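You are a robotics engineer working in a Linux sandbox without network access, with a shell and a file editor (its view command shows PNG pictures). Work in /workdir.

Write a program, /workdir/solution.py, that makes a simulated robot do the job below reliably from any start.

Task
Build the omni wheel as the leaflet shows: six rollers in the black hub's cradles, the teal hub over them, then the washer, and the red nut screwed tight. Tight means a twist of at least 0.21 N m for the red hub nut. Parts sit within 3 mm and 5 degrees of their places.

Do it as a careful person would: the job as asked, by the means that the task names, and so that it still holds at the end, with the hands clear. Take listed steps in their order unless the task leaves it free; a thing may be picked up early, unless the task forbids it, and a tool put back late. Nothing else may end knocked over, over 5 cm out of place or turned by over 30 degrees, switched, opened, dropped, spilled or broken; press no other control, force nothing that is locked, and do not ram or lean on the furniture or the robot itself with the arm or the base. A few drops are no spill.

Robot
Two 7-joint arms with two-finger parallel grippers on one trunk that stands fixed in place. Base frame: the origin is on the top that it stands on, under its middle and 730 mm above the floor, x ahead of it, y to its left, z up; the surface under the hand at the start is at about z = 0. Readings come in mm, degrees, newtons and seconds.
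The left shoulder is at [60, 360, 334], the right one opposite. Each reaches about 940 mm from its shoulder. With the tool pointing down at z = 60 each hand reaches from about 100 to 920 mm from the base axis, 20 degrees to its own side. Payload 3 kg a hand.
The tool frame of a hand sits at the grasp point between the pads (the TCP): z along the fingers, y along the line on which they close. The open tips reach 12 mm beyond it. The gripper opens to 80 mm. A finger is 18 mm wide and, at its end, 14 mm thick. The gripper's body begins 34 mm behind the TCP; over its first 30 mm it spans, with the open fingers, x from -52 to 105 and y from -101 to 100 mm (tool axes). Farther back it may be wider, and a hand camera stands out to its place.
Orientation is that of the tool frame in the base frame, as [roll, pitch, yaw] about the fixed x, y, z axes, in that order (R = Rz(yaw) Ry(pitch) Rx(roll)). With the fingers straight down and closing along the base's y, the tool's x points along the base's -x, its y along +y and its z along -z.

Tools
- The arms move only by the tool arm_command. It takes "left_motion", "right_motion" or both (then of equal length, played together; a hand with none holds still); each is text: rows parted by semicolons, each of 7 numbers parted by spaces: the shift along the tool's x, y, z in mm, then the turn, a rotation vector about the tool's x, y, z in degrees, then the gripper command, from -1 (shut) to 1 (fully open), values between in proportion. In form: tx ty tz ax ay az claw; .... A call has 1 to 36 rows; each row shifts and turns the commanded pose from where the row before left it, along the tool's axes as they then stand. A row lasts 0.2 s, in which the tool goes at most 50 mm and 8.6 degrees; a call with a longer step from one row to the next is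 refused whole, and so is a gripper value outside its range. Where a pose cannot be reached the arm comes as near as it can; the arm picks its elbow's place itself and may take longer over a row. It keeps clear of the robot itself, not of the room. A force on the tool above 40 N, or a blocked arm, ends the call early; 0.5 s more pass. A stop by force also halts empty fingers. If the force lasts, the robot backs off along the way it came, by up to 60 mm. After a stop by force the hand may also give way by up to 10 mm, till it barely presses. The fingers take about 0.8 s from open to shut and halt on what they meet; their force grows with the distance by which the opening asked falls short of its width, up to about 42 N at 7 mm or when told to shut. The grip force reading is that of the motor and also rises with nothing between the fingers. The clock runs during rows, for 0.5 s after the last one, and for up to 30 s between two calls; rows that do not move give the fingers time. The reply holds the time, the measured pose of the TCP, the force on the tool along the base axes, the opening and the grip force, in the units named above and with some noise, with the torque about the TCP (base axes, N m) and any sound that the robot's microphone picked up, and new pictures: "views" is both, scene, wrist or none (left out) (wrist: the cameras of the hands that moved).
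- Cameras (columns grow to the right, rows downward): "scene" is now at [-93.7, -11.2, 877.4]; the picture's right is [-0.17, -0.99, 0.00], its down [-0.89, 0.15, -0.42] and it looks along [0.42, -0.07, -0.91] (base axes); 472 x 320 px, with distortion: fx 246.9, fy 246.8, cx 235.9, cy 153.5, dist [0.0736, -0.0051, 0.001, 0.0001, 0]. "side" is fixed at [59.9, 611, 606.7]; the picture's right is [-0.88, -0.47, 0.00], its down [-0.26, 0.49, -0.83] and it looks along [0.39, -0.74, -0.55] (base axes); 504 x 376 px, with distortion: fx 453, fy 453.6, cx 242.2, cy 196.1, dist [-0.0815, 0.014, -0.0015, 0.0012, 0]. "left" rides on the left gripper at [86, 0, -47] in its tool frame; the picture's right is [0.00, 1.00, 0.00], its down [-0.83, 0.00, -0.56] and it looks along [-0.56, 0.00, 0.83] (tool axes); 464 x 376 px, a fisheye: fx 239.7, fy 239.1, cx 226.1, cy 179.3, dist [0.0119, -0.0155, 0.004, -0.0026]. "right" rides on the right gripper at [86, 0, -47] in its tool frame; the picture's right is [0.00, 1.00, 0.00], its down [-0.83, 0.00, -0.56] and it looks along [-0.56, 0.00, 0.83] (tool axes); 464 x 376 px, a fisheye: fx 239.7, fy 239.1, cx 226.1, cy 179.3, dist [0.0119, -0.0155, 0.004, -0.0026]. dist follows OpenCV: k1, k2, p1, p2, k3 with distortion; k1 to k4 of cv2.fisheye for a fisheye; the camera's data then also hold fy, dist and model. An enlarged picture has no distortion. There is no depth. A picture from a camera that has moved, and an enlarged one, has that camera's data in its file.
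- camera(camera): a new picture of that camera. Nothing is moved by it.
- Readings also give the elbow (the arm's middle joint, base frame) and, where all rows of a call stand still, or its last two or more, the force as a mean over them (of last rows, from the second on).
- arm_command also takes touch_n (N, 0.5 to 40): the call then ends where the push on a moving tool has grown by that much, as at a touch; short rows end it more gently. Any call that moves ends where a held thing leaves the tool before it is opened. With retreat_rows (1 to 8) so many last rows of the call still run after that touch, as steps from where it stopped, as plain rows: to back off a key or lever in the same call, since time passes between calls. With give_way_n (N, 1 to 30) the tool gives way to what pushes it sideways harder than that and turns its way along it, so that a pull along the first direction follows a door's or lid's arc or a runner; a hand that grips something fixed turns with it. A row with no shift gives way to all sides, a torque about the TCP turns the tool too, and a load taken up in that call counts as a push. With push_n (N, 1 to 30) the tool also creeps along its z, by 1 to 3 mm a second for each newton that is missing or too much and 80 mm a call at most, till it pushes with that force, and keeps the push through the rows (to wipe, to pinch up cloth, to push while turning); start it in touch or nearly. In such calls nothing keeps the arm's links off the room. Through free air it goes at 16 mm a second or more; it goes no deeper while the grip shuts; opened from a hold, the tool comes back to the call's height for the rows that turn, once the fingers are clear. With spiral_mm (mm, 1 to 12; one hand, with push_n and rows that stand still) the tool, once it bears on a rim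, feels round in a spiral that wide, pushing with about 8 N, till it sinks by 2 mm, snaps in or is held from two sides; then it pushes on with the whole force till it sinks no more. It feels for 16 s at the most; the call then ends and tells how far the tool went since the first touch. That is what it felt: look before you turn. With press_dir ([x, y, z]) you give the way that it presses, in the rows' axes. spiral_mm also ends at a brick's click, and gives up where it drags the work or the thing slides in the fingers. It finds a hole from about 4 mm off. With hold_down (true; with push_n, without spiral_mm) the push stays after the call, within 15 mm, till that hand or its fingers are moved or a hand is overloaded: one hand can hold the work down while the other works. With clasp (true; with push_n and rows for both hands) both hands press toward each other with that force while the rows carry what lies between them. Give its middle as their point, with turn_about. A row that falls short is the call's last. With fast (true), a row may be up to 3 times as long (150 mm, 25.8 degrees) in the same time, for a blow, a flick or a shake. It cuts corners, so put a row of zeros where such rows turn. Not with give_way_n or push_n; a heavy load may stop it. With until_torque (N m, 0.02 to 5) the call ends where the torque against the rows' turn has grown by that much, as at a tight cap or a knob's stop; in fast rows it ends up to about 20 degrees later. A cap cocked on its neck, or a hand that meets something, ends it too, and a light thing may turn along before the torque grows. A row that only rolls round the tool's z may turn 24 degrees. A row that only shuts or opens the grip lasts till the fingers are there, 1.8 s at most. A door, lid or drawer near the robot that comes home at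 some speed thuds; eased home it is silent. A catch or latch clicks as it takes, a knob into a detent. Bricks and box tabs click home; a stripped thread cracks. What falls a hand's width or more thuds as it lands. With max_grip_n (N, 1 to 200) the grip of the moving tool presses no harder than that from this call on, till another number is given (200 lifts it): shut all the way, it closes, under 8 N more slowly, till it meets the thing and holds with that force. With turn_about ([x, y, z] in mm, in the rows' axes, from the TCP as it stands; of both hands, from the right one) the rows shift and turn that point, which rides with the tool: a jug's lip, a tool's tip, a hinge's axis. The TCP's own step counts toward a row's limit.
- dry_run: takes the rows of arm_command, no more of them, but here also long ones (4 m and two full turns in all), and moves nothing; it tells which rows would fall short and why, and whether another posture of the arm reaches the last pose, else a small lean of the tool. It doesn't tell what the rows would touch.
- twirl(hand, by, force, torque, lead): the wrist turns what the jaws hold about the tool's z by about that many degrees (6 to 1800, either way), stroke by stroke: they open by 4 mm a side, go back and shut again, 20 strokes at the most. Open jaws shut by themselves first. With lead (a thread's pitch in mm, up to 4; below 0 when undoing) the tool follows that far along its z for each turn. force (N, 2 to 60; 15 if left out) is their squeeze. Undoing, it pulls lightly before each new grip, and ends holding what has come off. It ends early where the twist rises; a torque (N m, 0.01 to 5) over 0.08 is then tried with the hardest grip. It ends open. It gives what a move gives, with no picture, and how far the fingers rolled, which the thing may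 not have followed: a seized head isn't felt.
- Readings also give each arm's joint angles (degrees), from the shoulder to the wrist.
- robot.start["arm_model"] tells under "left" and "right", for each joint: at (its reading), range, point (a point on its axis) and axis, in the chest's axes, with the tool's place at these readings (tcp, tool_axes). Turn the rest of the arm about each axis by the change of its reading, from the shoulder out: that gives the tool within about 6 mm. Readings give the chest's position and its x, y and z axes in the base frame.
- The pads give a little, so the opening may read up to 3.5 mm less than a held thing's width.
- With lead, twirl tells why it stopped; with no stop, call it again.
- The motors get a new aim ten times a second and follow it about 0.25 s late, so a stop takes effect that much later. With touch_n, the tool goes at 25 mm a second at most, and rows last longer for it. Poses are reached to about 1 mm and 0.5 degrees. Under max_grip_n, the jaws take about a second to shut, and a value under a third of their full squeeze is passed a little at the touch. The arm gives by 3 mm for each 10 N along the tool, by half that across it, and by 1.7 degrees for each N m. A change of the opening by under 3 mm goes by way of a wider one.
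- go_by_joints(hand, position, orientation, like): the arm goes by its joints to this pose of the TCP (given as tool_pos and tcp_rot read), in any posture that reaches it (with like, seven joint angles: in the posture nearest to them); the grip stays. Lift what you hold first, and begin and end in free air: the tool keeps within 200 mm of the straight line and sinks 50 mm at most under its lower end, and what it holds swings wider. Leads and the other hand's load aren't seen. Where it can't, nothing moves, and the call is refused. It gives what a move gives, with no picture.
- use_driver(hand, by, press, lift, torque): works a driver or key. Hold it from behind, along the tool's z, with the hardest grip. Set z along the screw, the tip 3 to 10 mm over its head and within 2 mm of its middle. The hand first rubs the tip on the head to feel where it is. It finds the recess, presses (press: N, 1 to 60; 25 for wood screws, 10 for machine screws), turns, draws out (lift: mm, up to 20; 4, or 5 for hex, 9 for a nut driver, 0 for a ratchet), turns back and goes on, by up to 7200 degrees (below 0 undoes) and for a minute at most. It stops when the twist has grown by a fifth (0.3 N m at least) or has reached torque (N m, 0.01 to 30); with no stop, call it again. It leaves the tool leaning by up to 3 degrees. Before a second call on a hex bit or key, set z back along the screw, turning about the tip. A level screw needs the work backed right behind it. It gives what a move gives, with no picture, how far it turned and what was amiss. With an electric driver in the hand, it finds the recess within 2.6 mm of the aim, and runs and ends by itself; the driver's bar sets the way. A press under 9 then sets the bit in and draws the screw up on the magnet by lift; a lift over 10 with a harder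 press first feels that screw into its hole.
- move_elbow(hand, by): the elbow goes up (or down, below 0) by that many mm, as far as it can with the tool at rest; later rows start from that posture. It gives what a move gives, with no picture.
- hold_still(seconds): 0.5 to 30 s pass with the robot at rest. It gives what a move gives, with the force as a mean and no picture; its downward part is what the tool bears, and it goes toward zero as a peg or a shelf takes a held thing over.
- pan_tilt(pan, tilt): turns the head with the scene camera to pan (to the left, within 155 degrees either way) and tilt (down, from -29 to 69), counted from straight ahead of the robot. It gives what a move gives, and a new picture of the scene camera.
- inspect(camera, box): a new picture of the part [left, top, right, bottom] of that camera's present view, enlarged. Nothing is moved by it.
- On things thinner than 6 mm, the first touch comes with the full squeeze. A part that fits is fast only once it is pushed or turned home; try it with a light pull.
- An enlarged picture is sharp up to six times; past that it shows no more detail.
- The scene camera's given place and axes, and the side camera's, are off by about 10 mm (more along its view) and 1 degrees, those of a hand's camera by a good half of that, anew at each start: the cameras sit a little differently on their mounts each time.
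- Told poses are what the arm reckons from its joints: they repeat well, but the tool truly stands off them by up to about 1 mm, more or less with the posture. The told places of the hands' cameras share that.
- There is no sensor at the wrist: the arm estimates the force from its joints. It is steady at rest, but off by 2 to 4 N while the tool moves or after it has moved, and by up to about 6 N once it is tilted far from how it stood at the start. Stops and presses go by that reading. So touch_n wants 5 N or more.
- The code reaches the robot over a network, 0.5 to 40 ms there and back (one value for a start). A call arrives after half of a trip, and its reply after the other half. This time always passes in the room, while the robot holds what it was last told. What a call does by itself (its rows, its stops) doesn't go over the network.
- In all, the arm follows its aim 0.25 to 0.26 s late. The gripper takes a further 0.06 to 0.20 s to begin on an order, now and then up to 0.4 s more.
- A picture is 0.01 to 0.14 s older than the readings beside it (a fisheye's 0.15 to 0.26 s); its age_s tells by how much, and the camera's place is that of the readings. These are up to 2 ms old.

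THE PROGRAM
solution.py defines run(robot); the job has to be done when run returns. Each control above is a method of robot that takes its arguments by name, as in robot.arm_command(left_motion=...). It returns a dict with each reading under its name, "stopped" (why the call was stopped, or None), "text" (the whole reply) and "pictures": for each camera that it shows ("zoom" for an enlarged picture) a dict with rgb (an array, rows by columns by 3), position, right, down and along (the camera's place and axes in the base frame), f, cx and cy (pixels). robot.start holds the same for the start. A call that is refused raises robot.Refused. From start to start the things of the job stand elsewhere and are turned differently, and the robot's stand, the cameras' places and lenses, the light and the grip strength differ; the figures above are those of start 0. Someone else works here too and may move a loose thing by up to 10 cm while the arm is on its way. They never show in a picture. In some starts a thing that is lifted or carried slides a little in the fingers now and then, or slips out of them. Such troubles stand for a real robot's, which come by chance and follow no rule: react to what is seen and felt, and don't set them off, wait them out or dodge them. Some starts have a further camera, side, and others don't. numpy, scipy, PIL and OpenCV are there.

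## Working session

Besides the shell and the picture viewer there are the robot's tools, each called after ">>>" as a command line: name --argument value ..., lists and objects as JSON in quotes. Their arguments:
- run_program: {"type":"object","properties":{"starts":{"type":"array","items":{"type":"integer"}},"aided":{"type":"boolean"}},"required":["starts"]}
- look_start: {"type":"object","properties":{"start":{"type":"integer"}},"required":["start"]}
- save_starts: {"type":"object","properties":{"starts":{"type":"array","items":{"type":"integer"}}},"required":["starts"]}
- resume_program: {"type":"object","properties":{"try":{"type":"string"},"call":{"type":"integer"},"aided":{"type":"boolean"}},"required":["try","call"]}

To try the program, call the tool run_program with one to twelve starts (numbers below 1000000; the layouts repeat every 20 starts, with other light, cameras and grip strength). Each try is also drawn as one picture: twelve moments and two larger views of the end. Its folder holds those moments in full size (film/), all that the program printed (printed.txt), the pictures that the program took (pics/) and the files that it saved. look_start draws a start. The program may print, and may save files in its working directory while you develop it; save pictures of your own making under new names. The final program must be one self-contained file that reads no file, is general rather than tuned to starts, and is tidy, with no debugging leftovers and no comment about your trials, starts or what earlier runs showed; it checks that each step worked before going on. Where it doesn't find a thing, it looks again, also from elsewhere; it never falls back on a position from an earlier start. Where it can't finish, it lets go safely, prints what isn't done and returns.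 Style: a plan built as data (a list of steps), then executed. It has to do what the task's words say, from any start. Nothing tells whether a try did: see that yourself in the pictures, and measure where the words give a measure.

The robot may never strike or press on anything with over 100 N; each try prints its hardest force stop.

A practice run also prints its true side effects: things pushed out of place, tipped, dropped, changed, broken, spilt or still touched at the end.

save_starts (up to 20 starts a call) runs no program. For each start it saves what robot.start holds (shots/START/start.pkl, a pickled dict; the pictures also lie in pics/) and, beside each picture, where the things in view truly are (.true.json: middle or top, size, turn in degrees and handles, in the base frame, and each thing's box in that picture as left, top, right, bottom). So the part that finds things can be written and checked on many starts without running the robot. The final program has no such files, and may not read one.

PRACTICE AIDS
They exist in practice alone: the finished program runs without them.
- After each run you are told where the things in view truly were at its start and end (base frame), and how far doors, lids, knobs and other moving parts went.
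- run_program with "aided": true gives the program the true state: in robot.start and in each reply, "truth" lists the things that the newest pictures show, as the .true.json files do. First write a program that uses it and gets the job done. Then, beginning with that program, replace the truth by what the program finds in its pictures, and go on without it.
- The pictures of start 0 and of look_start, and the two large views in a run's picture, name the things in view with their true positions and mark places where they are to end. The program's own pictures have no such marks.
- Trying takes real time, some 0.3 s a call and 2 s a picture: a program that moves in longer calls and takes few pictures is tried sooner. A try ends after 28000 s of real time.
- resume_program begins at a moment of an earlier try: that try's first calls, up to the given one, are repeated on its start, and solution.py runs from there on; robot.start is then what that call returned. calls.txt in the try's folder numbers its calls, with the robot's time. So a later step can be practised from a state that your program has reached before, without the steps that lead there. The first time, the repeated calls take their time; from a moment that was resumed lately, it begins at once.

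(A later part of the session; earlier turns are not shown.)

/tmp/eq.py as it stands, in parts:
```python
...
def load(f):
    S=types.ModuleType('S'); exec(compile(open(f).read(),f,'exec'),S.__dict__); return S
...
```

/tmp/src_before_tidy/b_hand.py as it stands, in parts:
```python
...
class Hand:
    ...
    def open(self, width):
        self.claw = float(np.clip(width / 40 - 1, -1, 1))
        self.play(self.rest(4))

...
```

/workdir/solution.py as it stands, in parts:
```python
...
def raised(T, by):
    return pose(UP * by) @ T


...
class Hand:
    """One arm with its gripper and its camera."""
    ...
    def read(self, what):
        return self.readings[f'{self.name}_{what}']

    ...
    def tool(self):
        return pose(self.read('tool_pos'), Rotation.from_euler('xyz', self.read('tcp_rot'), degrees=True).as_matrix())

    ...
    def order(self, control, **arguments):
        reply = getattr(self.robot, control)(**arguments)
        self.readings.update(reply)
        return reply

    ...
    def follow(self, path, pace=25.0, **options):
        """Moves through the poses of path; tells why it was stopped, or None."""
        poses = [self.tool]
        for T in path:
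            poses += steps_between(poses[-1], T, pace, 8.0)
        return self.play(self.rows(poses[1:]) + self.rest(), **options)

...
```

>>> run_program --starts '[4002,4006,4008,4011,4013,4019]'

```text
start 4002: the program ran to its end; ended at 695 s after 437 calls; force stops 0; side effects: none; picture: runs/058_start4002/film.png
truly, at the start (base frame, mm): orange roller middle [361.0, 278.0, 18.0], turned -54.0 degrees; orange roller middle [255.0, 435.0, 10.0], turned -27.0 degrees; orange roller middle [416.0, 345.0, 18.0], turned 135.0 degrees; orange roller middle [249.0, -31.0, 18.0], turned 126.0 degrees; orange roller middle [427.0, 88.0, 15.0], turned -174.0 degrees; orange roller middle [452.0, 242.0, 10.0], turned -50.0 degrees; teal upper hub middle [191.0, 115.0, 13.0], turned 66.0 degrees; steel hub washer middle [368.0, -115.0, 19.0], turned -90.0 degrees; red hub nut middle [419.0, -104.0, 15.0], turned 130.0 degrees; leaflet middle [601.0, 125.0, 133.0], turned -90.0 degrees; orange club t-shirt middle [586.0, -300.0, 39.0], its own corners (two of the hem, then the upper outer ends) [[667.0, -305.0, 6.0], [591.0, -323.0, 5.0], [570.0, -202.0, 5.0], [647.0, -373.0, 7.0]], the middle of its top edge [494.0, -247.0, 6.0], 17% lying open; gray shirt tote middle [595.0, -290.0, 43.0], turned 90.0 degrees; black lower hub middle [328.0, 130.0, 31.0], turned -90.0 degrees
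truly, at the end (base frame, mm): orange roller middle [364.0, 109.0, 19.0], turned -121.0 degrees; orange roller middle [293.0, 152.0, 19.0], turned -121.0 degrees; orange roller middle [328.0, 89.0, 19.0], turned -1.0 degrees; orange roller middle [364.0, 151.0, 19.0], turned 119.0 degrees; orange roller middle [292.0, 110.0, 19.0], turned -61.0 degrees; orange roller middle [329.0, 172.0, 19.0], turned -1.0 degrees; teal upper hub middle [328.0, 130.0, 29.0], turned 89.0 degrees; steel hub washer middle [328.0, 130.0, 38.0], turned -97.0 degrees; red hub nut middle [328.0, 130.0, 46.0], turned 33.0 degrees
six rollers in the cradles: the roller is not where it was
The wheel is built and its nut is tight.

start 4006: the program ran to its end; ended at 766 s after 505 calls; force stops 2, the hardest at 40 N; side effects: none; picture: runs/058_start4006/film.png
truly, at the start (base frame, mm): orange roller middle [451.0, -41.0, 10.0], turned -35.0 degrees; orange roller middle [440.0, 113.0, 10.0], turned 144.0 degrees; orange roller middle [375.0, 189.0, 18.0], turned -37.0 degrees; orange roller middle [444.0, 356.0, 10.0], turned 52.0 degrees; orange roller middle [440.0, 171.0, 10.0], turned -146.0 degrees; orange roller middle [223.0, 14.0, 18.0], turned 54.0 degrees; teal upper hub middle [192.0, -100.0, 13.0], turned 103.0 degrees; steel hub washer middle [368.0, -165.0, 19.0], turned -90.0 degrees; red hub nut middle [453.0, 50.0, 7.0], turned 46.0 degrees; leaflet middle [601.0, 127.0, 133.0], turned -92.0 degrees; orange club t-shirt middle [586.0, -350.0, 39.0], its own corners (two of the hem, then the upper outer ends) [[667.0, -355.0, 6.0], [591.0, -373.0, 5.0], [570.0, -252.0, 5.0], [647.0, -423.0, 7.0]], the middle of its top edge [494.0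, -297.0, 6.0], 17% lying open; gray shirt tote middle [595.0, -340.0, 43.0], turned 90.0 degrees
truly, at the end (base frame, mm): orange roller middle [295.0, -74.0, 19.0], turned -75.0 degrees; orange roller middle [243.0, -125.0, 19.0], turned 165.0 degrees; orange roller middle [265.0, -44.0, 19.0], turned -15.0 degrees; orange roller middle [214.0, -96.0, 19.0], turned 105.0 degrees; orange roller middle [224.0, -55.0, 19.0], turned -135.0 degrees; orange roller middle [284.0, -114.0, 19.0], turned 45.0 degrees; teal upper hub middle [254.0, -85.0, 30.0], turned 75.0 degrees; steel hub washer middle [254.0, -85.0, 39.0], turned -104.0 degrees; red hub nut middle [254.0, -85.0, 54.0], turned 23.0 degrees
six rollers in the cradles: the roller is not where it was
six rollers in the cradles: the fingers did not close on the roller
red nut on the thread: the nut will not go into its place
red nut on the thread: the nut is not where it was
red nut on the thread: the left hand did not arrive (out of reach)
red nut on the thread: the left hand did not arrive (out of reach)
red nut on the thread: the nut is not where it was
red nut on the thread: the right hand did not arrive (out of reach)
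red nut on the thread: the right hand did not arrive (out of reach)
red nut on the thread: the nut is not where it was
red nut on the thread: the left hand did not arrive (stopped in row 27 (left hand): the force on the tool passed its limit at 40 N (the readings are from after the stop); the commanded pose is now the measured one)
red nut on the thread: the nut is not where it was
red nut on the thread: the left hand did not arrive (out of reach)
red nut on the thread: the left hand did not arrive (out of reach)
red nut on the thread: the nut is not where it was
red nut on the thread: the nut is not where it was
red nut on the thread: the nut is not where it was
red nut on the thread: the nut is not where it was
Not done: red nut on the thread; nut screwed tight

start 4008: the program ran to its end; ended at 803 s after 491 calls; force stops 0; side effects: none; picture: runs/058_start4008/film.png
truly, at the start (base frame, mm): orange roller middle [345.0, 174.0, 18.0], turned 140.0 degrees; orange roller middle [225.0, 265.0, 18.0], turned 83.0 degrees; orange roller middle [439.0, 126.0, 10.0], turned 55.0 degrees; orange roller middle [293.0, 346.0, 10.0], turned -9.0 degrees; orange roller middle [231.0, 140.0, 18.0], turned 79.0 degrees; orange roller middle [443.0, 94.0, 10.0], turned 156.0 degrees; teal upper hub middle [387.0, -121.0, 18.0], turned 64.0 degrees; steel hub washer middle [368.0, -215.0, 19.0], turned -90.0 degrees; red hub nut middle [245.0, -170.0, 15.0], turned 142.0 degrees; leaflet middle [604.0, 80.0, 133.0], turned -86.0 degrees; orange club t-shirt middle [586.0, -400.0, 39.0], its own corners (two of the hem, then the upper outer ends) [[667.0, -405.0, 6.0], [591.0, -423.0, 5.0], [570.0, -302.0, 5.0], [647.0, -473.0, 7.0]], the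 middle of its top edge [494.0, -347.0, 6.0], 17% lying open; gray shirt tote middle [595.0, -390.0, 43.0], turned 90.0 degrees; black lower hub middle [328.0, 30.0, 31.0], turned -90.0 degrees; omni wheel kit board middle [320.0, 30.0, 12.0], turned -90.0 degrees
truly, at the end (base frame, mm): orange roller middle [292.0, 52.0, 19.0], turned 60.0 degrees; orange roller middle [292.0, 10.0, 19.0], turned -61.0 degrees; orange roller middle [364.0, 9.0, 19.0], turned 59.0 degrees; orange roller middle [329.0, 72.0, 19.0], turned -1.0 degrees; orange roller middle [364.0, 51.0, 19.0], turned 119.0 degrees; orange roller middle [328.0, -12.0, 19.0], turned 180.0 degrees; teal upper hub middle [329.0, 30.0, 29.0], turned 149.0 degrees; steel hub washer middle [328.0, 30.0, 38.0], turned -90.0 degrees; red hub nut middle [328.0, 30.0, 46.0], turned 89.0 degrees
six rollers in the cradles: the right hand did not arrive (stopped in row 5 (right hand): the held thing left the tool; the commanded pose is now the measured one)
teal hub over the rollers: the right hand did not arrive (stopped in row 9 (right hand): the held thing left the tool; the commanded pose is now the measured one)
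The wheel is built and its nut is tight.

start 4011: the program ran to its end; ended at 706 s after 441 calls; force stops 0; side effects: none; picture: runs/058_start4011/film.png
truly, at the start (base frame, mm): orange roller middle [239.0, 177.0, 18.0], turned -30.0 degrees; orange roller middle [451.0, -39.0, 10.0], turned -84.0 degrees; orange roller middle [409.0, -9.0, 18.0], turned 81.0 degrees; orange roller middle [395.0, 179.0, 18.0], turned -89.0 degrees; orange roller middle [202.0, 26.0, 10.0], turned 103.0 degrees; orange roller middle [201.0, -47.0, 10.0], turned 111.0 degrees; teal upper hub middle [400.0, -220.0, 16.0], turned -121.0 degrees; steel hub washer middle [368.0, -315.0, 19.0], turned -90.0 degrees; red hub nut middle [245.0, -120.0, 15.0], turned 93.0 degrees; orange club t-shirt middle [586.0, -500.0, 39.0], its own corners (two of the hem, then the upper outer ends) [[667.0, -504.0, 6.0], [591.0, -522.0, 5.0], [570.0, -401.0, 5.0], [647.0, -573.0, 7.0]], the middle of its top edge [494.0, -447.0, 6.0], 17% lying open; gray shirt tote middle [595.0, -490.0, 43.0], turned 90.0 degrees; leaflet middle [613.0, -99.0, 133.0], turned -89.0 degrees; black lower hub middle [328.0, -70.0, 31.0], turned -90.0 degrees; omni wheel kit board middle [320.0, -70.0, 12.0], turned -90.0 degrees
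truly, at the end (base frame, mm): orange roller middle [365.0, -50.0, 19.0], turned -61.0 degrees; orange roller middle [292.0, -50.0, 19.0], turned -121.0 degrees; orange roller middle [364.0, -92.0, 19.0], turned 59.0 degrees; orange roller middle [291.0, -91.0, 19.0], turned -61.0 degrees; orange roller middle [328.0, -29.0, 19.0], turned -1.0 degrees; orange roller middle [328.0, -113.0, 19.0], turned 180.0 degrees; teal upper hub middle [328.0, -71.0, 29.0], turned -151.0 degrees; steel hub washer middle [328.0, -71.0, 38.0], turned -93.0 degrees; red hub nut middle [328.0, -71.0, 46.0], turned 91.0 degrees
The wheel is built and its nut is tight.

start 4013: the program ran to its end; ended at 818 s after 498 calls; force stops 0; side effects: none; picture: runs/058_start4013/film.png
truly, at the start (base frame, mm): orange roller middle [168.0, -155.0, 18.0], turned 0.0 degrees; orange roller middle [360.0, -167.0, 10.0], turned 96.0 degrees; orange roller middle [132.0, 126.0, 18.0], turned -114.0 degrees; orange roller middle [197.0, 181.0, 18.0], turned -51.0 degrees; orange roller middle [297.0, 184.0, 18.0], turned -164.0 degrees; orange roller middle [142.0, 31.0, 18.0], turned 99.0 degrees; teal upper hub middle [107.0, -58.0, 14.0], turned 1.0 degrees; steel hub washer middle [268.0, -315.0, 19.0], turned -90.0 degrees; red hub nut middle [104.0, -174.0, 7.0], turned -126.0 degrees; leaflet middle [465.0, -86.0, 133.0], turned -90.0 degrees; orange club t-shirt middle [486.0, -500.0, 39.0], its own corners (two of the hem, then the upper outer ends) [[567.0, -505.0, 6.0], [491.0, -523.0, 5.0], [470.0, -402.0, 5.0], [547.0, -573.0, 7.0]], the middle of its top edge [394.0, -447.0, 6.0], 17% lying open; gray shirt tote middle [495.0, -490.0, 43.0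], turned 90.0 degrees
truly, at the end (base frame, mm): orange roller middle [227.0, -111.0, 19.0], turned -1.0 degrees; orange roller middle [190.0, -90.0, 19.0], turned -60.0 degrees; orange roller middle [263.0, -91.0, 19.0], turned -121.0 degrees; orange roller middle [264.0, -50.0, 19.0], turned -61.0 degrees; orange roller middle [228.0, -28.0, 19.0], turned 179.0 degrees; orange roller middle [191.0, -48.0, 19.0], turned 59.0 degrees; teal upper hub middle [227.0, -70.0, 29.0], turned -31.0 degrees; steel hub washer middle [227.0, -70.0, 38.0], turned -90.0 degrees; red hub nut middle [227.0, -70.0, 46.0], turned 87.0 degrees
The wheel is built and its nut is tight.

start 4019: the program ran to its end; ended at 750 s after 458 calls; force stops 0; side effects: none; picture: runs/058_start4019/film.png
truly, at the start (base frame, mm): orange roller middle [459.0, 30.0, 10.0], turned 108.0 degrees; orange roller middle [203.0, 221.0, 10.0], turned -51.0 degrees; orange roller middle [240.0, 305.0, 18.0], turned -139.0 degrees; orange roller middle [200.0, -34.0, 10.0], turned 25.0 degrees; orange roller middle [469.0, 320.0, 10.0], turned -156.0 degrees; orange roller middle [403.0, 239.0, 18.0], turned -157.0 degrees; teal upper hub middle [238.0, -136.0, 16.0], turned 161.0 degrees; steel hub washer middle [368.0, -165.0, 19.0], turned -90.0 degrees; red hub nut middle [411.0, -62.0, 15.0], turned -116.0 degrees; leaflet middle [587.0, 64.0, 133.0], turned -89.0 degrees; orange club t-shirt middle [586.0, -350.0, 39.0], its own corners (two of the hem, then the upper outer ends) [[667.0, -354.0, 6.0], [591.0, -372.0, 5.0], [570.0, -251.0, 5.0], [647.0, -423.0, 7.0]], the middle of its top edge [494.0, -297.0, 6.0], 17% lying open; gray shirt tote middle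 [595.0, -340.0, 43.0], turned 90.0 degrees; black lower hub middle [328.0, 80.0, 31.0], turned -90.0 degrees; omni wheel kit board middle [320.0, 80.0, 12.0], turned -90.0 degrees
truly, at the end (base frame, mm): orange roller middle [291.0, 60.0, 19.0], turned 119.0 degrees; orange roller middle [364.0, 100.0, 19.0], turned -61.0 degrees; orange roller middle [328.0, 122.0, 19.0], turned 179.0 degrees; orange roller middle [363.0, 59.0, 19.0], turned 60.0 degrees; orange roller middle [327.0, 39.0, 19.0], turned 179.0 degrees; orange roller middle [292.0, 102.0, 19.0], turned -121.0 degrees; teal upper hub middle [327.0, 81.0, 29.0], turned 149.0 degrees; steel hub washer middle [327.0, 80.0, 38.0], turned -90.0 degrees; red hub nut middle [327.0, 80.0, 46.0], turned 180.0 degrees
The wheel is built and its nut is tight.
```

View /workdir/runs/058_start4006/film.png

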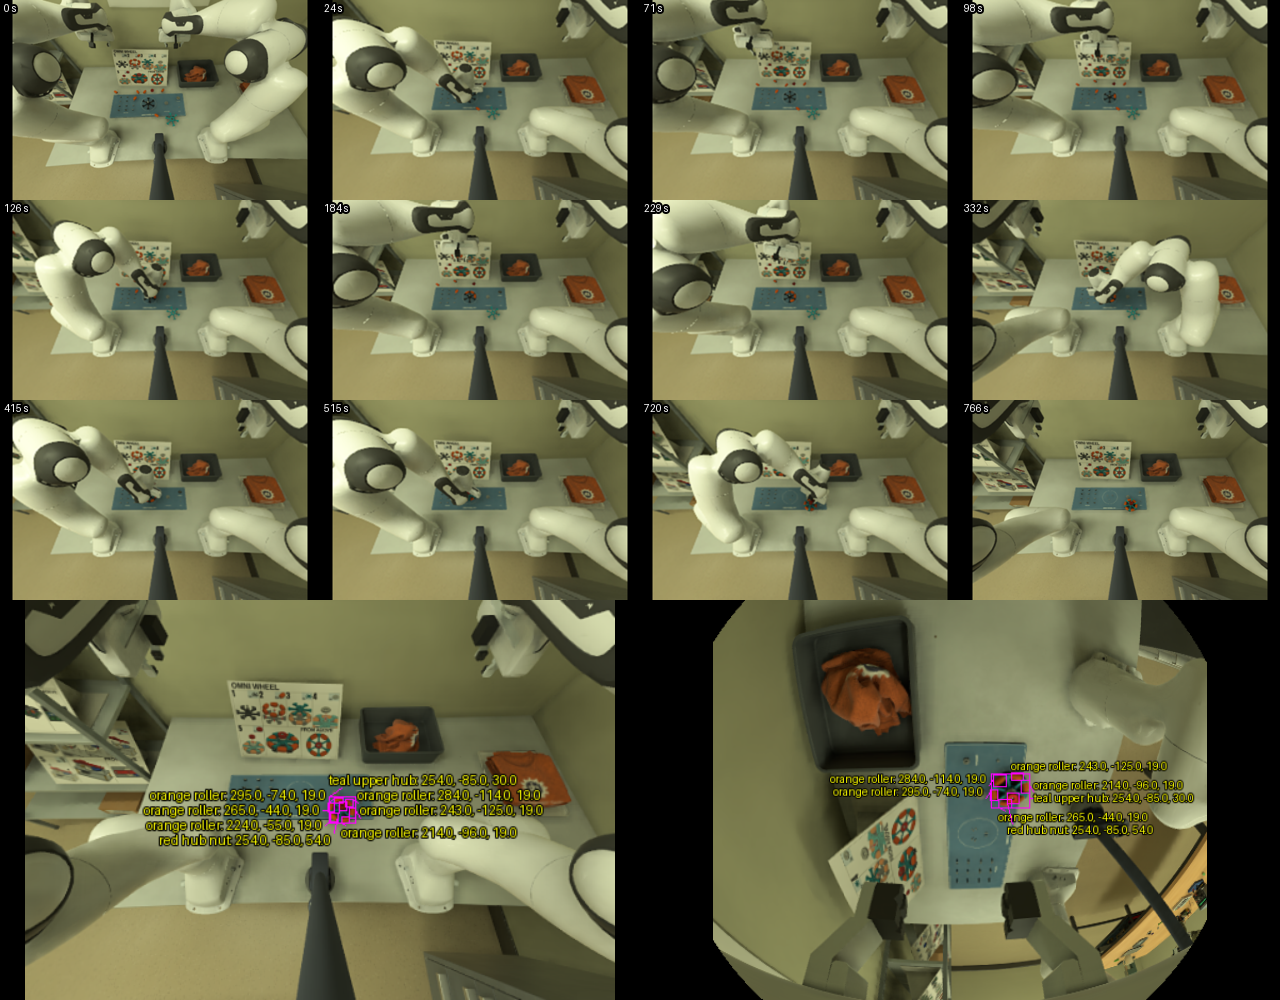

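```bash
cd /workdir; sed -n '255,400p' runs/058_start4006/calls.txt | awk '{printf "%s:%s:%s  ", $1,$2,substr($4,1,3)} END{print ""}'; ls runs/058_start4006/pics | grep png | tr '\n' ' '; sed -n '/    def pick/,/    def set_in/p' src/g_job.py
```

```text
255:392.8:go_  256:393.7:arm  257:395.2:arm  258:395.2:dry  259:400.3:arm  260:400.3:ins  261:402.7:arm  262:405.0:arm  263:407.1:arm  264:409.0:arm  265:409.0:ins  266:409.4:dry  267:412.7:arm  268:412.7:ins  269:412.9:ins  270:414.6:arm  271:419.3:arm  272:420.8:arm  273:422.7:arm  274:422.7:ins  275:423.0:dry  276:426.9:arm  277:428.0:go_  278:428.9:arm  279:428.9:ins  280:429.0:cam  281:429.1:ins  282:429.6:ins  283:432.2:arm  284:432.2:dry  285:437.1:arm  286:437.1:ins  287:439.4:arm  288:441.8:arm  289:443.9:arm  290:445.8:arm  291:445.8:ins  292:446.4:dry  293:449.9:arm  294:449.9:ins  295:449.9:ins  296:451.9:arm  297:455.3:arm  298:456.8:arm  299:458.7:arm  300:458.7:ins  301:459.2:dry  302:462.9:arm  303:464.1:go_  304:465.0:arm  305:465.0:ins  306:465.1:cam  307:465.1:ins  308:467.9:arm  309:468.0:dry  310:472.1:arm  311:472.1:ins  312:473.8:arm  313:476.3:arm  314:478.4:arm  315:480.1:arm  316:480.1:ins  317:480.4:dry  318:482.8:arm  319:482.8:ins  320:482.8:ins  321:484.5:arm  322:487.2:arm  323:489.3:arm  324:489.3:ins  325:489.4:ins  326:491.0:arm  327:493.7:arm  328:495.8:arm  329:495.9:ins  330:495.9:ins  331:497.6:arm  332:500.2:arm  333:502.4:arm  334:502.4:ins  335:502.4:ins  336:504.1:arm  337:506.9:arm  338:509.0:arm  339:509.0:ins  340:509.1:ins  341:510.7:arm  342:513.2:arm  343:515.3:arm  344:515.3:ins  345:515.4:ins  346:517.0:arm  347:519.6:arm  348:521.8:arm  349:521.8:ins  350:521.8:ins  351:523.5:arm  352:526.2:arm  353:528.3:arm  354:528.3:ins  355:528.4:ins  356:528.7:dry  357:531.6:arm  358:531.6:ins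  359:532.8:arm  360:533.7:arm  361:535.2:arm  362:535.2:dry  363:541.1:arm  364:541.9:go_  365:542.8:arm  366:542.8:ins  367:542.8:cam  368:542.9:ins  369:545.5:arm  370:545.6:dry  371:551.7:arm  372:551.7:ins  373:552.2:dry  374:556.7:arm  375:557.6:go_  376:558.5:arm  377:558.5:ins  378:558.6:cam  379:558.6:ins  380:561.3:arm  381:561.4:dry  382:566.1:arm  383:566.1:dry  384:571.0:arm  385:573.2:go_  386:574.1:arm  387:577.9:go_  388:578.8:arm  389:578.8:ins  390:578.9:cam  391:579.0:ins  392:581.8:arm  393:581.9:dry  394:589.4:arm  395:589.4:ins  396:589.5:dry  397:597.1:arm  398:597.8:go_  399:598.7:arm  400:598.7:ins  
000_left.png 000_right.png 000_scene.png 000_side.png 007_scene.png 012_left.png 013_zoom.png 016_zoom.png 020_zoom.png 023_zoom.png 027_zoom.png 030_zoom.png 036_zoom.png 037_left.png 038_zoom.png 039_zoom.png 040_zoom.png 041_zoom.png 042_zoom.png 043_zoom.png 045_zoom.png 046_zoom.png 051_zoom.png 057_zoom.png 058_left.png 059_zoom.png 060_zoom.png 065_zoom.png 072_zoom.png 075_zoom.png 076_zoom.png 082_zoom.png 088_zoom.png 089_left.png 090_zoom.png 095_zoom.png 102_zoom.png 105_zoom.png 106_zoom.png 112_zoom.png 118_zoom.png 119_left.png 120_zoom.png 125_zoom.png 131_zoom.png 134_zoom.png 135_zoom.png 141_zoom.png 147_zoom.png 148_left.png 149_zoom.png 154_zoom.png 160_zoom.png 165_zoom.png 166_zoom.png 170_zoom.png 171_zoom.png 177_zoom.png 184_zoom.png 185_left.png 186_zoom.png 193_right.png 194_zoom.png 197_zoom.png 200_zoom.png 204_zoom.png 207_zoom.png 210_zoom.png 219_zoom.png 230_zoom.png 231_right.png 232_zoom.png 233_zoom.png 238_zoom.png 243_zoom.png 246_zoom.png 247_zoom.png 253_zoom.png 258_zoom.png 259_right.png 260_zoom.png 265_zoom.png 270_zoom.png 273_zoom.png 274_zoom.png 280_zoom.png 285_zoom.png 286_right.png 287_zoom.png 296_zoom.png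 301_zoom.png 304_zoom.png 305_zoom.png 311_zoom.png 316_zoom.png 317_left.png 318_zoom.png 319_zoom.png 324_zoom.png 329_zoom.png 332_zoom.png 333_zoom.png 338_zoom.png 344_zoom.png 345_left.png 346_zoom.png 350_zoom.png 355_zoom.png 358_zoom.png 359_zoom.png 364_zoom.png 365_zoom.png 369_zoom.png 370_zoom.png 374_zoom.png 375_zoom.png 379_zoom.png 380_zoom.png 385_zoom.png 386_zoom.png 390_zoom.png 391_zoom.png 395_zoom.png 396_zoom.png 399_zoom.png 408_zoom.png 409_left.png 410_zoom.png 414_zoom.png 419_zoom.png 420_left.png 421_zoom.png 432_zoom.png 433_right.png 434_zoom.png 438_zoom.png 443_zoom.png 444_right.png 445_zoom.png 454_zoom.png 455_right.png 456_zoom.png 460_zoom.png 467_zoom.png 468_left.png 469_zoom.png 478_zoom.png 479_left.png 480_zoom.png 484_zoom.png 489_zoom.png 490_left.png 491_zoom.png 502_zoom.png 503_right.png 504_zoom.png 508_zoom.png 513_zoom.png 514_right.png 515_zoom.png 525_zoom.png 531_zoom.png 532_left.png 533_zoom.png 537_zoom.png 542_zoom.png 543_left.png 544_zoom.png 548_zoom.png     def pick(self, part, grasp):
        hand, kind = self.hand, part.kind
        try:
            part, grasp = self.approach(part, grasp)
            hand.move([backed(grasp.tool, STAND_OFF), backed(grasp.tool, 20)], 10)
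            hand.follow([backed(grasp.tool, 17), backed(grasp.tool, -grasp.grip.deeper)], 3, touch_n=8)
            self.bench.forget(part)
            if apart(hand.tool, grasp.tool)[0] > 2.8:
                raise Setback(f'the fingers met something on the way to the {kind.name}')
            hold = inv(hand.tool) @ swung(part.pose, grasp.grip.skew)
            hand.shut(SQUEEZE)
            print('   gripped', round(hand.opening, 1), hand.read('grasp_force'))  # DEV
            if not hand.holds(grasp.grip.width):
                hand.open_to(grasp.opening)
                raise Setback(f'the fingers did not close on the {kind.name}')
            self.load = Load(kind, hold, grasp.grip.width)
            hand.move([backed(hand.tool, STAND_OFF)], 10)
            self.look_in_hand()
        except Setback:
            hand.failed_grasps.append(grasp.tool)
            raise

    def carry(self, places, height):
        """Brings the load to a height over one of the places; tells that place, or None if there is no way."""
        planner, (kind, hold, width) = self.planner(), self.load
        cloud = balls(apply(hold, kind.balls[:, :3]), 1.0)
        for drop in itertools.islice(planner.drops(kind, hold, width, places, self.hand.tool), 16 if places else 0):
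            path = planner.route(raised(drop.tool, height), cloud, [drop.tool])
            if path:
                self.hand.move(path, 40)
                return drop.place
        return None

    def let_go(self):
        self.hand.open_to(max(self.load.width, self.hand.opening) + 5)
        self.load = None
        self.hand.move([backed(self.hand.tool, STAND_OFF)], 8)

    def lay_aside(self):
        hand, kind = self.hand, self.load.kind
        place = self.carry(self.planner().spare_places(kind, self.hands), 35)
        if place is None:
            raise Setback(f'there is no place to lay the {kind.name} down')
        with contextlib.suppress(Setback):
            self.look_in_hand()
        goal = place @ inv(self.load.hold)
        hand.move([raised(goal, 20)], 10)
        hand.follow([raised(goal, 0.3)], 3, touch_n=6)
        self.let_go()
        self.bench.parts.append(Part(kind, place))

    def set_in(self, place):
```

```bash
cd /workdir; python3 - <<'EOF'
from PIL import Image, ImageDraw
names='316 319 324 329 332 333 338 346 350 355 358 359 364 365 369 370 374 375 395 396'.split()
W=300; im=Image.new('RGB',(W*5,W*4))
for i,n in enumerate(names):
    p=Image.open(f'runs/058_start4006/pics/{n}_zoom.png').convert('RGB'); p.thumbnail((W,W)); ImageDraw.Draw(p).text((4,4),n,fill='yellow'); im.paste(p,(i%5*W,i//5*W))
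im.save('/tmp/v.png')
EOF
sed -n '/^class Bench/,$p' src/e_see.py src/d_world.py | head -230
```

```text
class Bench:
    """What has been seen on the table."""

    def __init__(self, hub):
        self.hub = hub
        self.play = np.eye(4)
        self.leaflet = None
        self.bulky = []
        self.parts = []

    def place_hub(self, hub):
        """Takes a new pose for the board and its hub; the parts in their seats go along."""
        change = hub @ inv(self.hub)
        self.parts = [Part(part.kind, change @ part.pose) if self.seated(part) else part for part in self.parts]
        self.hub = hub

    def shift_hub(self, middle):
        self.place_hub(pose([*middle[:2], 0], self.hub[:3, :3]))

    def seats(self, kind):
        return [self.hub @ seat for seat in kind.seats]

    def seated(self, part):
        return any(sits_in(part.kind, part.pose, seat) for seat in self.seats(part.kind))

    def loose(self, kind):
        return [part for part in self.parts if part.kind is kind and not self.seated(part)]

    def free_seats(self, kind):
        return [seat for seat in self.seats(kind)
                if not any(part.kind is kind and sits_in(kind, part.pose, seat) for part in self.parts)]

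    def filled(self, kind):
        return not self.free_seats(kind)

    def on_top(self, kind):
        """The topmost part on the black hub that belongs over this kind, in a list of one or none."""
        later = [part for part in self.parts if part.kind in KINDS[KINDS.index(kind) + 1:]
                 and norm((part.pose - self.hub)[:2, 3]) < 50 and part.pose[2, 3] > 24]
        return sorted(later, key=lambda part: part.pose[2, 3])[-1:]

    def near(self, places, reach, other_than):
        """The loose parts of other kinds that come within reach of one of the places."""
        return [part for kind in KINDS if kind is not other_than for part in self.loose(kind)
                if any(norm((part.pose - T)[:2, 3]) < reach + kind.radius for T in places)]

    def forget(self, part):
        self.parts = [other for other in self.parts if other is not part]

    def furniture(self):
        leaflet = [] if self.leaflet is None else moved(self.leaflet, LEAFLET)
        return moved(self.hub, WORKSPACE) + self.bulky + leaflet

    def solids(self, without=None):
        return (self.furniture() + moved(self.hub, [BOARD] + BOARD_PEGS + CRADLES + SPINDLE + SPOKES)
                + [solid for part in self.parts if part is not without for solid in moved(part.pose, part.kind.solids)])

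    def ground(self, points):
        """Height of the table or the board under the points."""
        over = np.abs(apply(inv(self.hub @ BOARD[0]), points)[..., :2]) - BOARD[1][:2]
        return BOARD_TOP * np.clip(0.5 - over.max(-1) / 3, 0, 1)

    def gap(self, kind, T):
        points = apply(T, np.vstack([kind.points, *kind.pins]))
        return (points[:, 2] - self.ground(points)).min()

    def resting(self, kind, T):
        return raised(T, -self.gap(kind, T))

    def bedded(self, view, T):
        """A washer's pose as seen, made to lie flat on the ground if it nearly does."""
        if slant(WASHER, T) > 9 or self.gap(WASHER, T) > 2.5:
            return T
        return pose(view.at_height(view.project(T[:3, 3]), self.resting(WASHER, pose(T[:3, 3]))[2, 3]))

    def on_wheel(self, T):
        return norm((T - self.hub)[:2, 3]) < WHEEL_RADIUS + 16

    def lies(self, kind):
        """The belief that a part rests on the ground or somewhere on the wheel, likely level."""
        def misses(T):
            gap = self.gap(kind, T)
            gap -= np.clip(gap, 0, WHEEL_TOP - 4) * self.on_wheel(T)
            return np.r_[3 * soft(gap / 1.5), (T[2, 0] if kind is ROLLER else T[:2, 2]) / 0.3]

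        return misses

    def search(self, view, kind, around, score, screens):
        """The pose of the part that best explains a score picture, or None."""
        spot = view.at_height(view.project(around), 15)
        matches = [slide_onto(view, kind.pieces, pose(spot) @ attitude, score) for attitude in kind.attitudes]
        fits = []
        for level in (True, False):
            for match, T in sorted((m for m in matches if (slant(kind, m[1]) < 1) == level), key=lambda m: -m[0])[:2]:
                if match > 0.45:
                    for _ in range(2):
                        T = pose(view.at_height(view.project(T[:3, 3]), self.resting(kind, T)[2, 3]), T[:3, :3])
                    fits.append(fit_part(view, kind, T, self.lies(kind), screens))
        for seat in self.free_seats(kind):
            shape = silhouette(view, kind.bodies(seat))
            if shape.any() and score[shape].mean() > 0.5:
                T, share = fit_part(view, kind, seat, near_to(seat, 1.5, 8), screens)
                fits.append((T, share * 1.15))
        T, share = max(fits, key=lambda fit: fit[1] - slant(kind, fit[0]) / 250, default=(None, 0))
        return levelled(kind, T) if share > 0.5 else None

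    def shadows(self, view, kind, swell):
        """Mask of the known parts of a kind and of the furniture that bears colours like theirs."""
        bodies = [body for part in self.parts if part.kind is kind for body in kind.bodies(part.pose)]
        page = apply(self.leaflet @ LEAFLET_FACE, shell((-205, 205), (12, 297), (0, 0), 20))
        return (silhouette(view, bodies, swell)
                | silhouette(view, [page] + [corners_of(solid) for solid in self.bulky]))

    def captive(self, part):
        """Whether a part is in its seat and under a later one."""
        return self.seated(part) and any(map(self.filled, KINDS[KINDS.index(part.kind) + 1:]))

    def still_there(self, view, part, screens):
        others = [body for other in self.parts if other.pose[2, 3] > part.pose[2, 3] + 3
                  for body in other.kind.bodies(other.pose)]
        shape = silhouette(view, part.kind.bodies(part.pose)) & ~silhouette(view, others + screens)
        return shape.sum() < 10 or part.kind.colour(view.rgb[shape]).mean() > (0.25 if self.seated(part) else 0.55)

    def update(self, hand):
        """Checks the known parts against a wide picture, and looks closer at what is new in it."""
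        wide, fingers = hand.view(), hand.fingers()
        self.parts = [part for part in self.parts
                      if part.kind is WASHER or self.captive(part) or self.still_there(wide, part, fingers)]
        coloured = (TEAL_HUB, NUT, ROLLER)
        nothing = np.full(wide.rgb.shape[:2], 0.5)
        likeliest = np.argmax([nothing, *(kind.colour(wide.rgb).round() for kind in coloured)], 0)
        for label, kind in enumerate(coloured, 1):
            mask = (likeliest == label) & ~self.shadows(wide, kind, 2)
            _, _, stats, middles = cv2.connectedComponentsWithStats(mask.astype(np.uint8))
            for pixels, middle in sorted(zip(stats[1:, 4], middles[1:]), key=lambda blob: -blob[0]):
                spot = wide.at_height(middle, 15)
                area = pixels * (norm(spot - wide.eye) / wide.focal[0]) ** 2
                x, y, _ = apply(inv(self.hub), spot)
                wanted = len(kind.seats) - sum(part.kind is kind for part in self.parts)
                if wanted > 0 and 0.2 < area / kind.radius ** 2 < 9 and -330 < x < 390 and abs(y) < 540:
                    view = hand.zoom(ball_about(spot, kind.radius + 35))
                    for _ in range(wanted):
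                        T = self.search(view, kind, spot, kind.colour(view.rgb) * ~self.shadows(view, kind, 1), fingers)
                        if T is None:
                            break
                        self.parts.append(Part(kind, T))

    def washer_guesses(self, hand):
        """Yields poses at which the washer may be: on its post, on the hub, then wherever such a disc shows."""
        yield self.hub @ WASHER_POST
        yield from self.seats(WASHER)
        taken = Obstacles(standing(self.solids()))
        tiles = block(range(-150, 151, 150), range(-420, 331, 150), [0])
        for tile in tiles[np.argsort(norm(tiles - WASHER_POST[:3, 3] / 2), kind='stable')]:
            spots = apply(self.hub, tile + block(np.arange(-78, 79, 1.5), np.arange(-78, 79, 1.5), [0]))
            over_wheel = norm(spots[:, :2] - self.hub[:2, 3]) < WHEEL_RADIUS
            spots[:, 2] = np.where(over_wheel, WHEEL_TOP, self.ground(spots)) + 1.5
            middle = spots.mean(0)
            view = hand.zoom(middle + shell((-98, 98), (-98, 98), (0, 0), 50))
            points, normals = rim_points(view, WASHER_RIMS, pose(middle), [])
            if len(points) < 30:
                continue
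            field = slopes(view, max(0.7, 0.7 * view.focal[0] / norm(middle - view.eye)))
            scores = edge_strength(field, view.project(spots[:, None] + points[::3]), normals[::3]).mean(1)
            scores *= taken.distances(spots).min(0) > 1
            print('   tile', tile, scores.max().round(2), spots[scores.argmax()])  # DEV
            if scores.max() > 0.3:
                yield pose(spots[scores.argmax()])

    def find_washer(self, hand):
        for guess in self.washer_guesses(hand):
            view = hand.zoom(ball_about(guess[:3, 3], 30))
            T, share = fit_part(view, WASHER, guess, near_to(guess, 2, 6), hand.fingers(), [3])
            compare('find', WASHER, T, share)  # DEV
            if share > WASHER.sure and not tinted(view, T):
                self.parts.append(Part(WASHER, self.bedded(view, T)))
                return


# ---------------------------------------------------------------- solids and clearance

def box(xs, ys, zs, rounding=0.0):
    """A solid: its pose, its half sizes and the radius of its upright edges."""
    low, high = np.transpose([xs, ys, zs]).astype(float)
    return pose((low + high) / 2), (high - low) / 2, rounding


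def post(x, y, radius, bottom, top):
    return box((x - radius, x + radius), (y - radius, y + radius), (bottom, top), radius)


def rod(a, b, radius):
    a, b = np.array(a, float), np.array(b, float)
    axes = Rotation.align_vectors([unit(b - a)], [UP])[0].as_matrix()
    return pose((a + b) / 2, axes), np.array([radius, radius, norm(b - a) / 2]), radius


def moved(T, solids):
    return [(T @ P, half, rounding) for P, half, rounding in solids]


def swollen(solids, by):
    return [(P, half + by, rounding + by) for P, half, rounding in solids]


def corners_of(solid):
    P, half, _ = solid
    return apply(P, block(*np.c_[-half, half]))


def standing(solids):
    """The solids that rise above the board."""
    return [solid for solid in solids if corners_of(solid)[:, 2].max() > BOARD_TOP + 1]


class Obstacles:
    def __init__(self, solids):
        self.back = np.array([inv(P) for P, _, _ in solids])
        self.half = np.array([half for _, half, _ in solids])
        self.rounding = np.array([rounding for _, _, rounding in solids])

    def distances(self, points, which=slice(None)):
        back, rounding = self.back[which], self.rounding[which, None]
        over = np.abs(points @ back[:, :3, :3].transpose(0, 2, 1) + back[:, None, :3, 3]) - self.half[which, None]
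        beside = beyond_corner(over[..., 0] + rounding, over[..., 1] + rounding) - rounding
        return beyond_corner(beside, over[..., 2])

    def clearance(self, balls, T=np.eye(4)):
        """The least gap to a cloud of balls (x, y, z, radius) at pose T, up to 20 mm."""
        points = apply(T, balls[:, :3])
```

View /tmp/v.png

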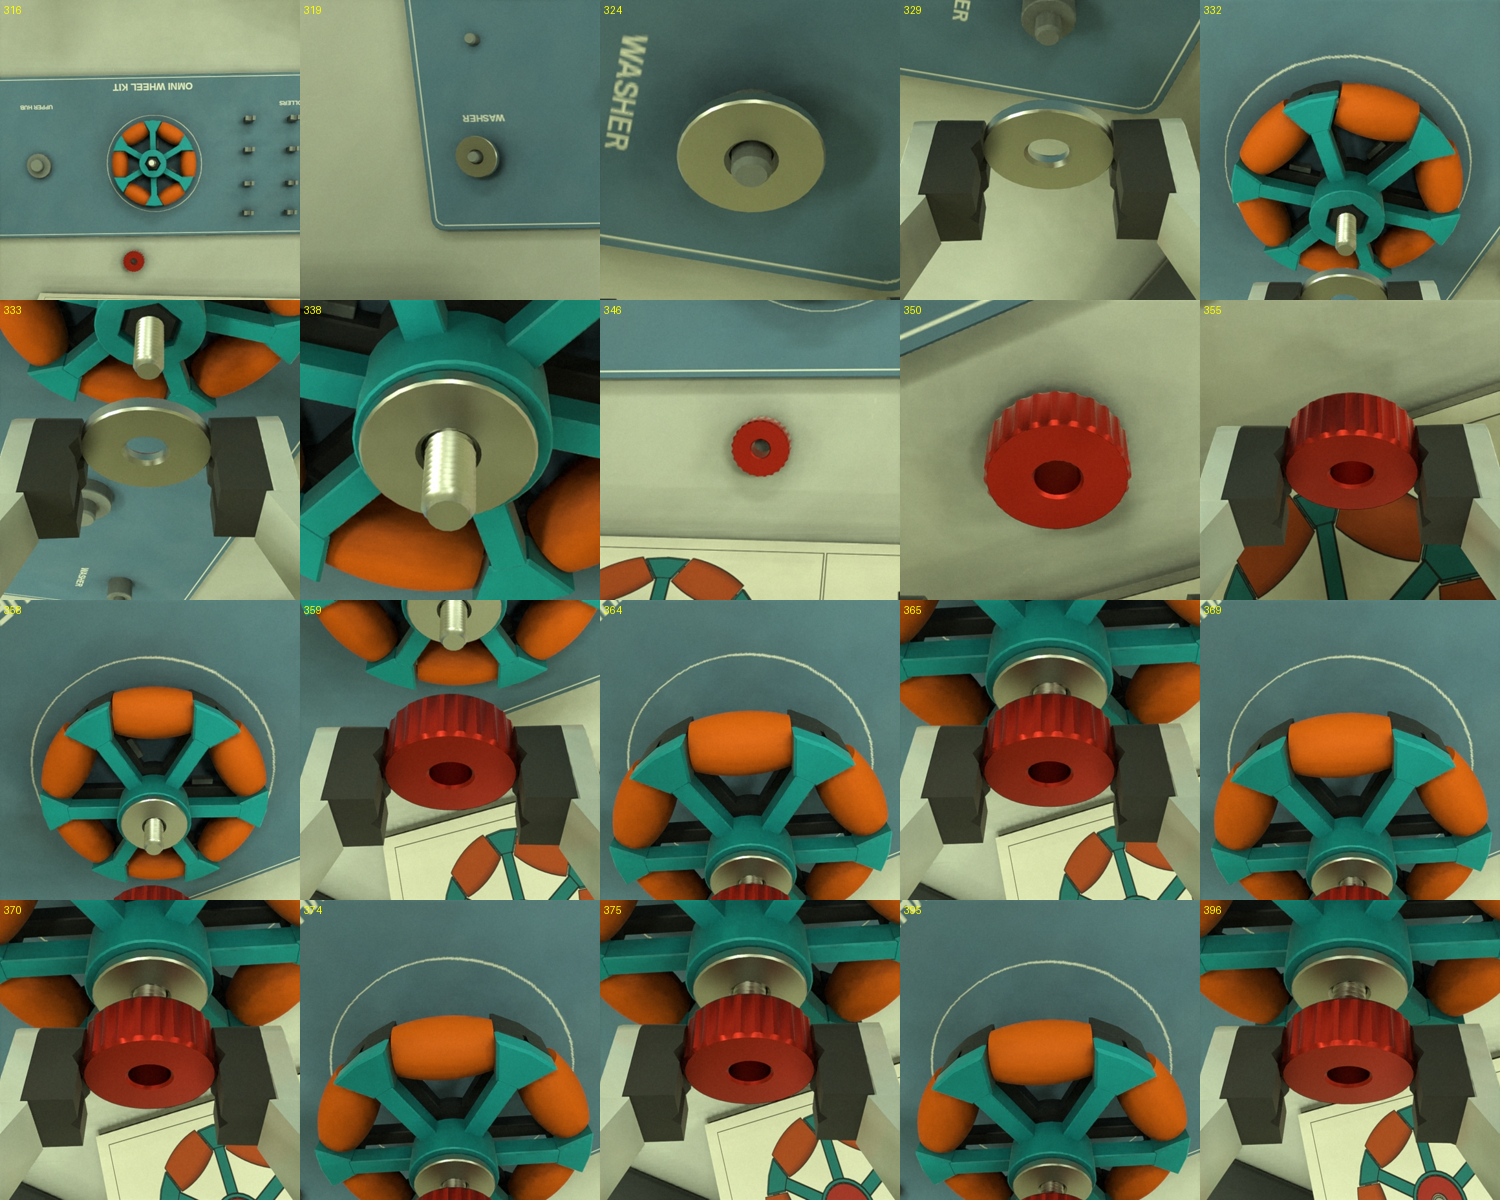

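```bash
cd /workdir; cat > dev/exp_nut.py <<'EOF'


def run(robot):
    np.set_printoptions(suppress=True, precision=2, linewidth=170)
    R = dict(robot.start)
    print(R['text'])
    if 'left' not in robot.start['pictures']:
        robot.start['pictures']['left'] = robot.camera(camera='left')['pictures']['left']
    h = Hand(robot, 'left', R); h.claw = -1
    h.order('inspect', camera='left', box=[130, 130, 330, 330])
    def truth():
        T = {t['name']: t for t in R.get('truth', [])}
        return 'at %s op %.1f F %s ' % (h.tool[:3, 3], h.opening, h.read('ft_force')) + ' '.join('%s %s %s' % (k[:5], T[k]['centre'], T[k]['tilt']) for k in ('red hub nut', 'teal upper hub', 'black lower hub') if k in T)
    print(truth())
    for dz in (-1, -1, 4, 4):
        print(h.follow([raised(h.tool, dz)], 2, touch_n=7), truth())
EOF
cat src/[a-z]_*.py | grep -v '# DEV$' > solution.py; cat dev/exp_nut.py >> solution.py; python3 -m py_compile solution.py; for n in 355 358 359 364 365 369 374; do python3 -c "
import json;d=json.load(open('runs/058_start4006/pics/${n}_zoom.json'));print($n,d['position'],d['along'])"; done; grep -h -B3 -A1 'lowered' runs/047*/debug.txt | grep -A1 'held nut' | cut -c1-230 | head -30
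```

```text
355 [379.7, 91.1, 102.7] [0.4936, -0.2796, -0.8235]
358 [255.9, 121.8, 138.2] [0.5073, -0.2969, -0.809]
359 [256.0, 121.8, 138.2] [0.5076, -0.2977, -0.8085]
364 [258.3, 126.4, 139.0] [0.487, -0.3202, -0.8125]
365 [258.3, 126.4, 139.0] [0.487, -0.3202, -0.8125]
369 [256.9, 126.0, 137.8] [0.5002, -0.3215, -0.804]
374 [257.2, 128.8, 135.9] [0.5045, -0.3407, -0.7933]
   [409] held nut [327.9 -72.1  83.6] yaw 119.7 tilt 0.4 share 0.98 | err [-1.1 -2.1  0.6] true yaw 15.0 tilt 1 z [76.0, 90.0] in hand [ 0.34 -0.06  7.72] axis [ -1.   -0.1 -57.3]
   [411] arm_command stopped: stopped in row 12 (left hand): touch
--
   [469] held nut [327.5  30.5  84.8] yaw -106.2 tilt 0.1 share 0.98 | err [-0.5 -0.5 -0.2] true yaw 123.0 tilt 1 z [78.0, 92.0] in hand [-4.47 -0.13  8.83] axis [ -1.1   0.1 -57.3]
   [471] arm_command stopped: stopped in row 11 (right hand): touch
--
   [474] held nut [327.6  30.1  83.9] yaw -103.6 tilt 0.8 share 0.97 | err [-0.4  0.1 -0.1] true yaw 125.0 tilt 1 z [77.0, 91.0] in hand [-4.31 -0.02  8.63] axis [ -1.2   1.  -57.3]
   [476] arm_command stopped: stopped in row 12 (right hand): touch
--
   [313] held nut [329.7  80.6  83.8] yaw 103.0 tilt 0.7 share 0.93 | err [ 0.7  0.6 -0.2] true yaw 38.0 tilt 2 z [76.0, 91.0] in hand [0.61 0.71 9.04] axis [ -1.3   0.  -57.3]
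   [315] arm_command stopped: stopped in row 12 (left hand): touch
--
   [318] held nut [328.  30.  85.] yaw 150.2 tilt 0.4 share 0.97 | err [ 1.  1. -0.] true yaw 148.0 tilt 0 z [78.0, 92.0] in hand [-0.11  1.55  9.45] axis [ -0.1  -0.  -57.3]
   [320] arm_command stopped: stopped in row 12 (left hand): touch
--
   [322] held nut [326.9 -70.   84.6] yaw 16.2 tilt 0.3 share 0.98 | err [-1.1 -0.   0.6] true yaw 91.0 tilt 0 z [78.0, 91.0] in hand [ 0.23 -0.14  9.91] axis [-10.2   0.  -56.4]
   [324] arm_command stopped: stopped in row 12 (left hand): touch
--
   [292] held nut [328.1  80.8  84.9] yaw -15.1 tilt 0.3 share 0.94 | err [ 0.1 -0.2 -0.1] true yaw 136.0 tilt 1 z [78.0, 91.0] in hand [ 0.16 -0.25  8.84] axis [ -0.4  -0.2 -57.3]
   [294] arm_command stopped: stopped in row 12 (right hand): touch
```

>>> resume_program --try "058_start4006" --call 322 --aided true

```text
start 4006: the program ran to its end; ended at 492 s after 6 calls; force stops 0; side effects: omni nut is still touched; picture: runs/059_start4006/film.png
truly, at the start (base frame, mm): orange roller middle [451.0, -41.0, 10.0], turned -35.0 degrees; orange roller middle [440.0, 113.0, 10.0], turned 144.0 degrees; orange roller middle [375.0, 189.0, 18.0], turned -37.0 degrees; orange roller middle [444.0, 356.0, 10.0], turned 52.0 degrees; orange roller middle [440.0, 171.0, 10.0], turned -146.0 degrees; orange roller middle [223.0, 14.0, 18.0], turned 54.0 degrees; teal upper hub middle [192.0, -100.0, 13.0], turned 103.0 degrees; steel hub washer middle [368.0, -165.0, 19.0], turned -90.0 degrees; red hub nut middle [453.0, 50.0, 7.0], turned 46.0 degrees; leaflet middle [601.0, 127.0, 133.0], turned -92.0 degrees; orange club t-shirt middle [586.0, -350.0, 39.0], its own corners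 (two of the hem, then the upper outer ends) [[667.0, -355.0, 6.0], [591.0, -373.0, 5.0], [570.0, -252.0, 5.0], [647.0, -423.0, 7.0]], the middle of its top edge [494.0, -297.0, 6.0], 17% lying open; gray shirt tote middle [595.0, -340.0, 43.0], turned 90.0 degrees
truly, at the end (base frame, mm): orange roller middle [365.0, 101.0, 29.0], turned -60.0 degrees; orange roller middle [329.0, 38.0, 29.0], turned 180.0 degrees; orange roller middle [328.0, 122.0, 29.0], turned 0.0 degrees; orange roller middle [292.0, 59.0, 29.0], turned 120.0 degrees; orange roller middle [292.0, 101.0, 29.0], turned -120.0 degrees; orange roller middle [365.0, 59.0, 28.0], turned 60.0 degrees; teal upper hub middle [328.0, 80.0, 40.0], turned 90.0 degrees; steel hub washer middle [329.0, 80.0, 49.0], turned -90.0 degrees; red hub nut middle [328.0, 80.0, 64.0], turned 44.0 degrees; black lower hub middle [328.0, 80.0, 41.0], turned -90.0 degrees; omni wheel kit board middle [320.0, 80.0, 12.0], turned -90.0 degrees; leaflet middle [601.0, 127.0, 133.0], turned -92.0 degrees
clock: 487.2
left_tool_pos: [330.7, 78.7, 66.8]
left_tcp_rot: [179.7, 1.1, 146.8]
left_ft_force: [-0.2, -0.8, -1.0]
left_wrist_torque: [-0.06, 0.15, 0.04]
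left_opening: 27.0
left_grasp_force: 16.1
left_joint angles: [33.8, 10.5, 9.9, 157.4, -11.4, 11.4, 21.6]
left_elbow: [166.0, 272.1, 630.0]
right_tool_pos: [399.9, -359.8, 520.2]
right_tcp_rot: [179.9, 0.0, -90.0]
right_ft_force: [-2.1, 0.3, 0.9]
right_wrist_torque: [0.09, -0.32, 0.13]
right_opening: 25.2
right_grasp_force: 0.0
right_joint angles: [0.8, -38.0, -0.5, 126.3, -0.4, 91.7, -89.6]
right_elbow: [-68.9, -363.0, 634.0]
left joints allow a turn about the tool's z of: [270.0, -150.0]
chest position: [0.1, 0.0, 334.0]
chest axes: [[1.0, 0.0, 0.0], [0.0, 1.0, 0.0], [0.0, 0.0, 1.0]]
head pan, tilt: [0.1, 64.0]
stopped in row 11 (left hand): the force on the tool changed by as much as was asked; the commanded pose now lies on the row's line, as far along as the tool got
at [330.7  78.7  66.8] op 27.0 F [-0.2, -0.8, -1.0] red h [329.0, 80.0, 57.0] 1 teal  [329.0, 80.0, 33.0] 1 black [329.0, 80.0, 34.0] 1
None at [330.6  78.8  66.1] op 27.0 F [0.3, 0.1, 0.1] red h [329.0, 80.0, 57.0] 1 teal  [329.0, 80.0, 32.0] 1 black [329.0, 80.0, 33.0] 1
None at [330.4  78.5  65.2] op 27.0 F [0.7, 0.1, 0.4] red h [329.0, 80.0, 56.0] 1 teal  [329.0, 80.0, 31.0] 1 black [329.0, 80.0, 32.0] 1
None at [330.7  78.6  68.7] op 27.0 F [0.9, -1.4, -0.9] red h [329.0, 80.0, 59.0] 1 teal  [329.0, 80.0, 35.0] 1 black [329.0, 80.0, 36.0] 1
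None at [330.2  78.7  73.4] op 27.0 F [0.6, -0.6, -3.2] red h [328.0, 80.0, 64.0] 1 teal  [328.0, 80.0, 40.0] 1 black [328.0, 80.0, 41.0] 1
```

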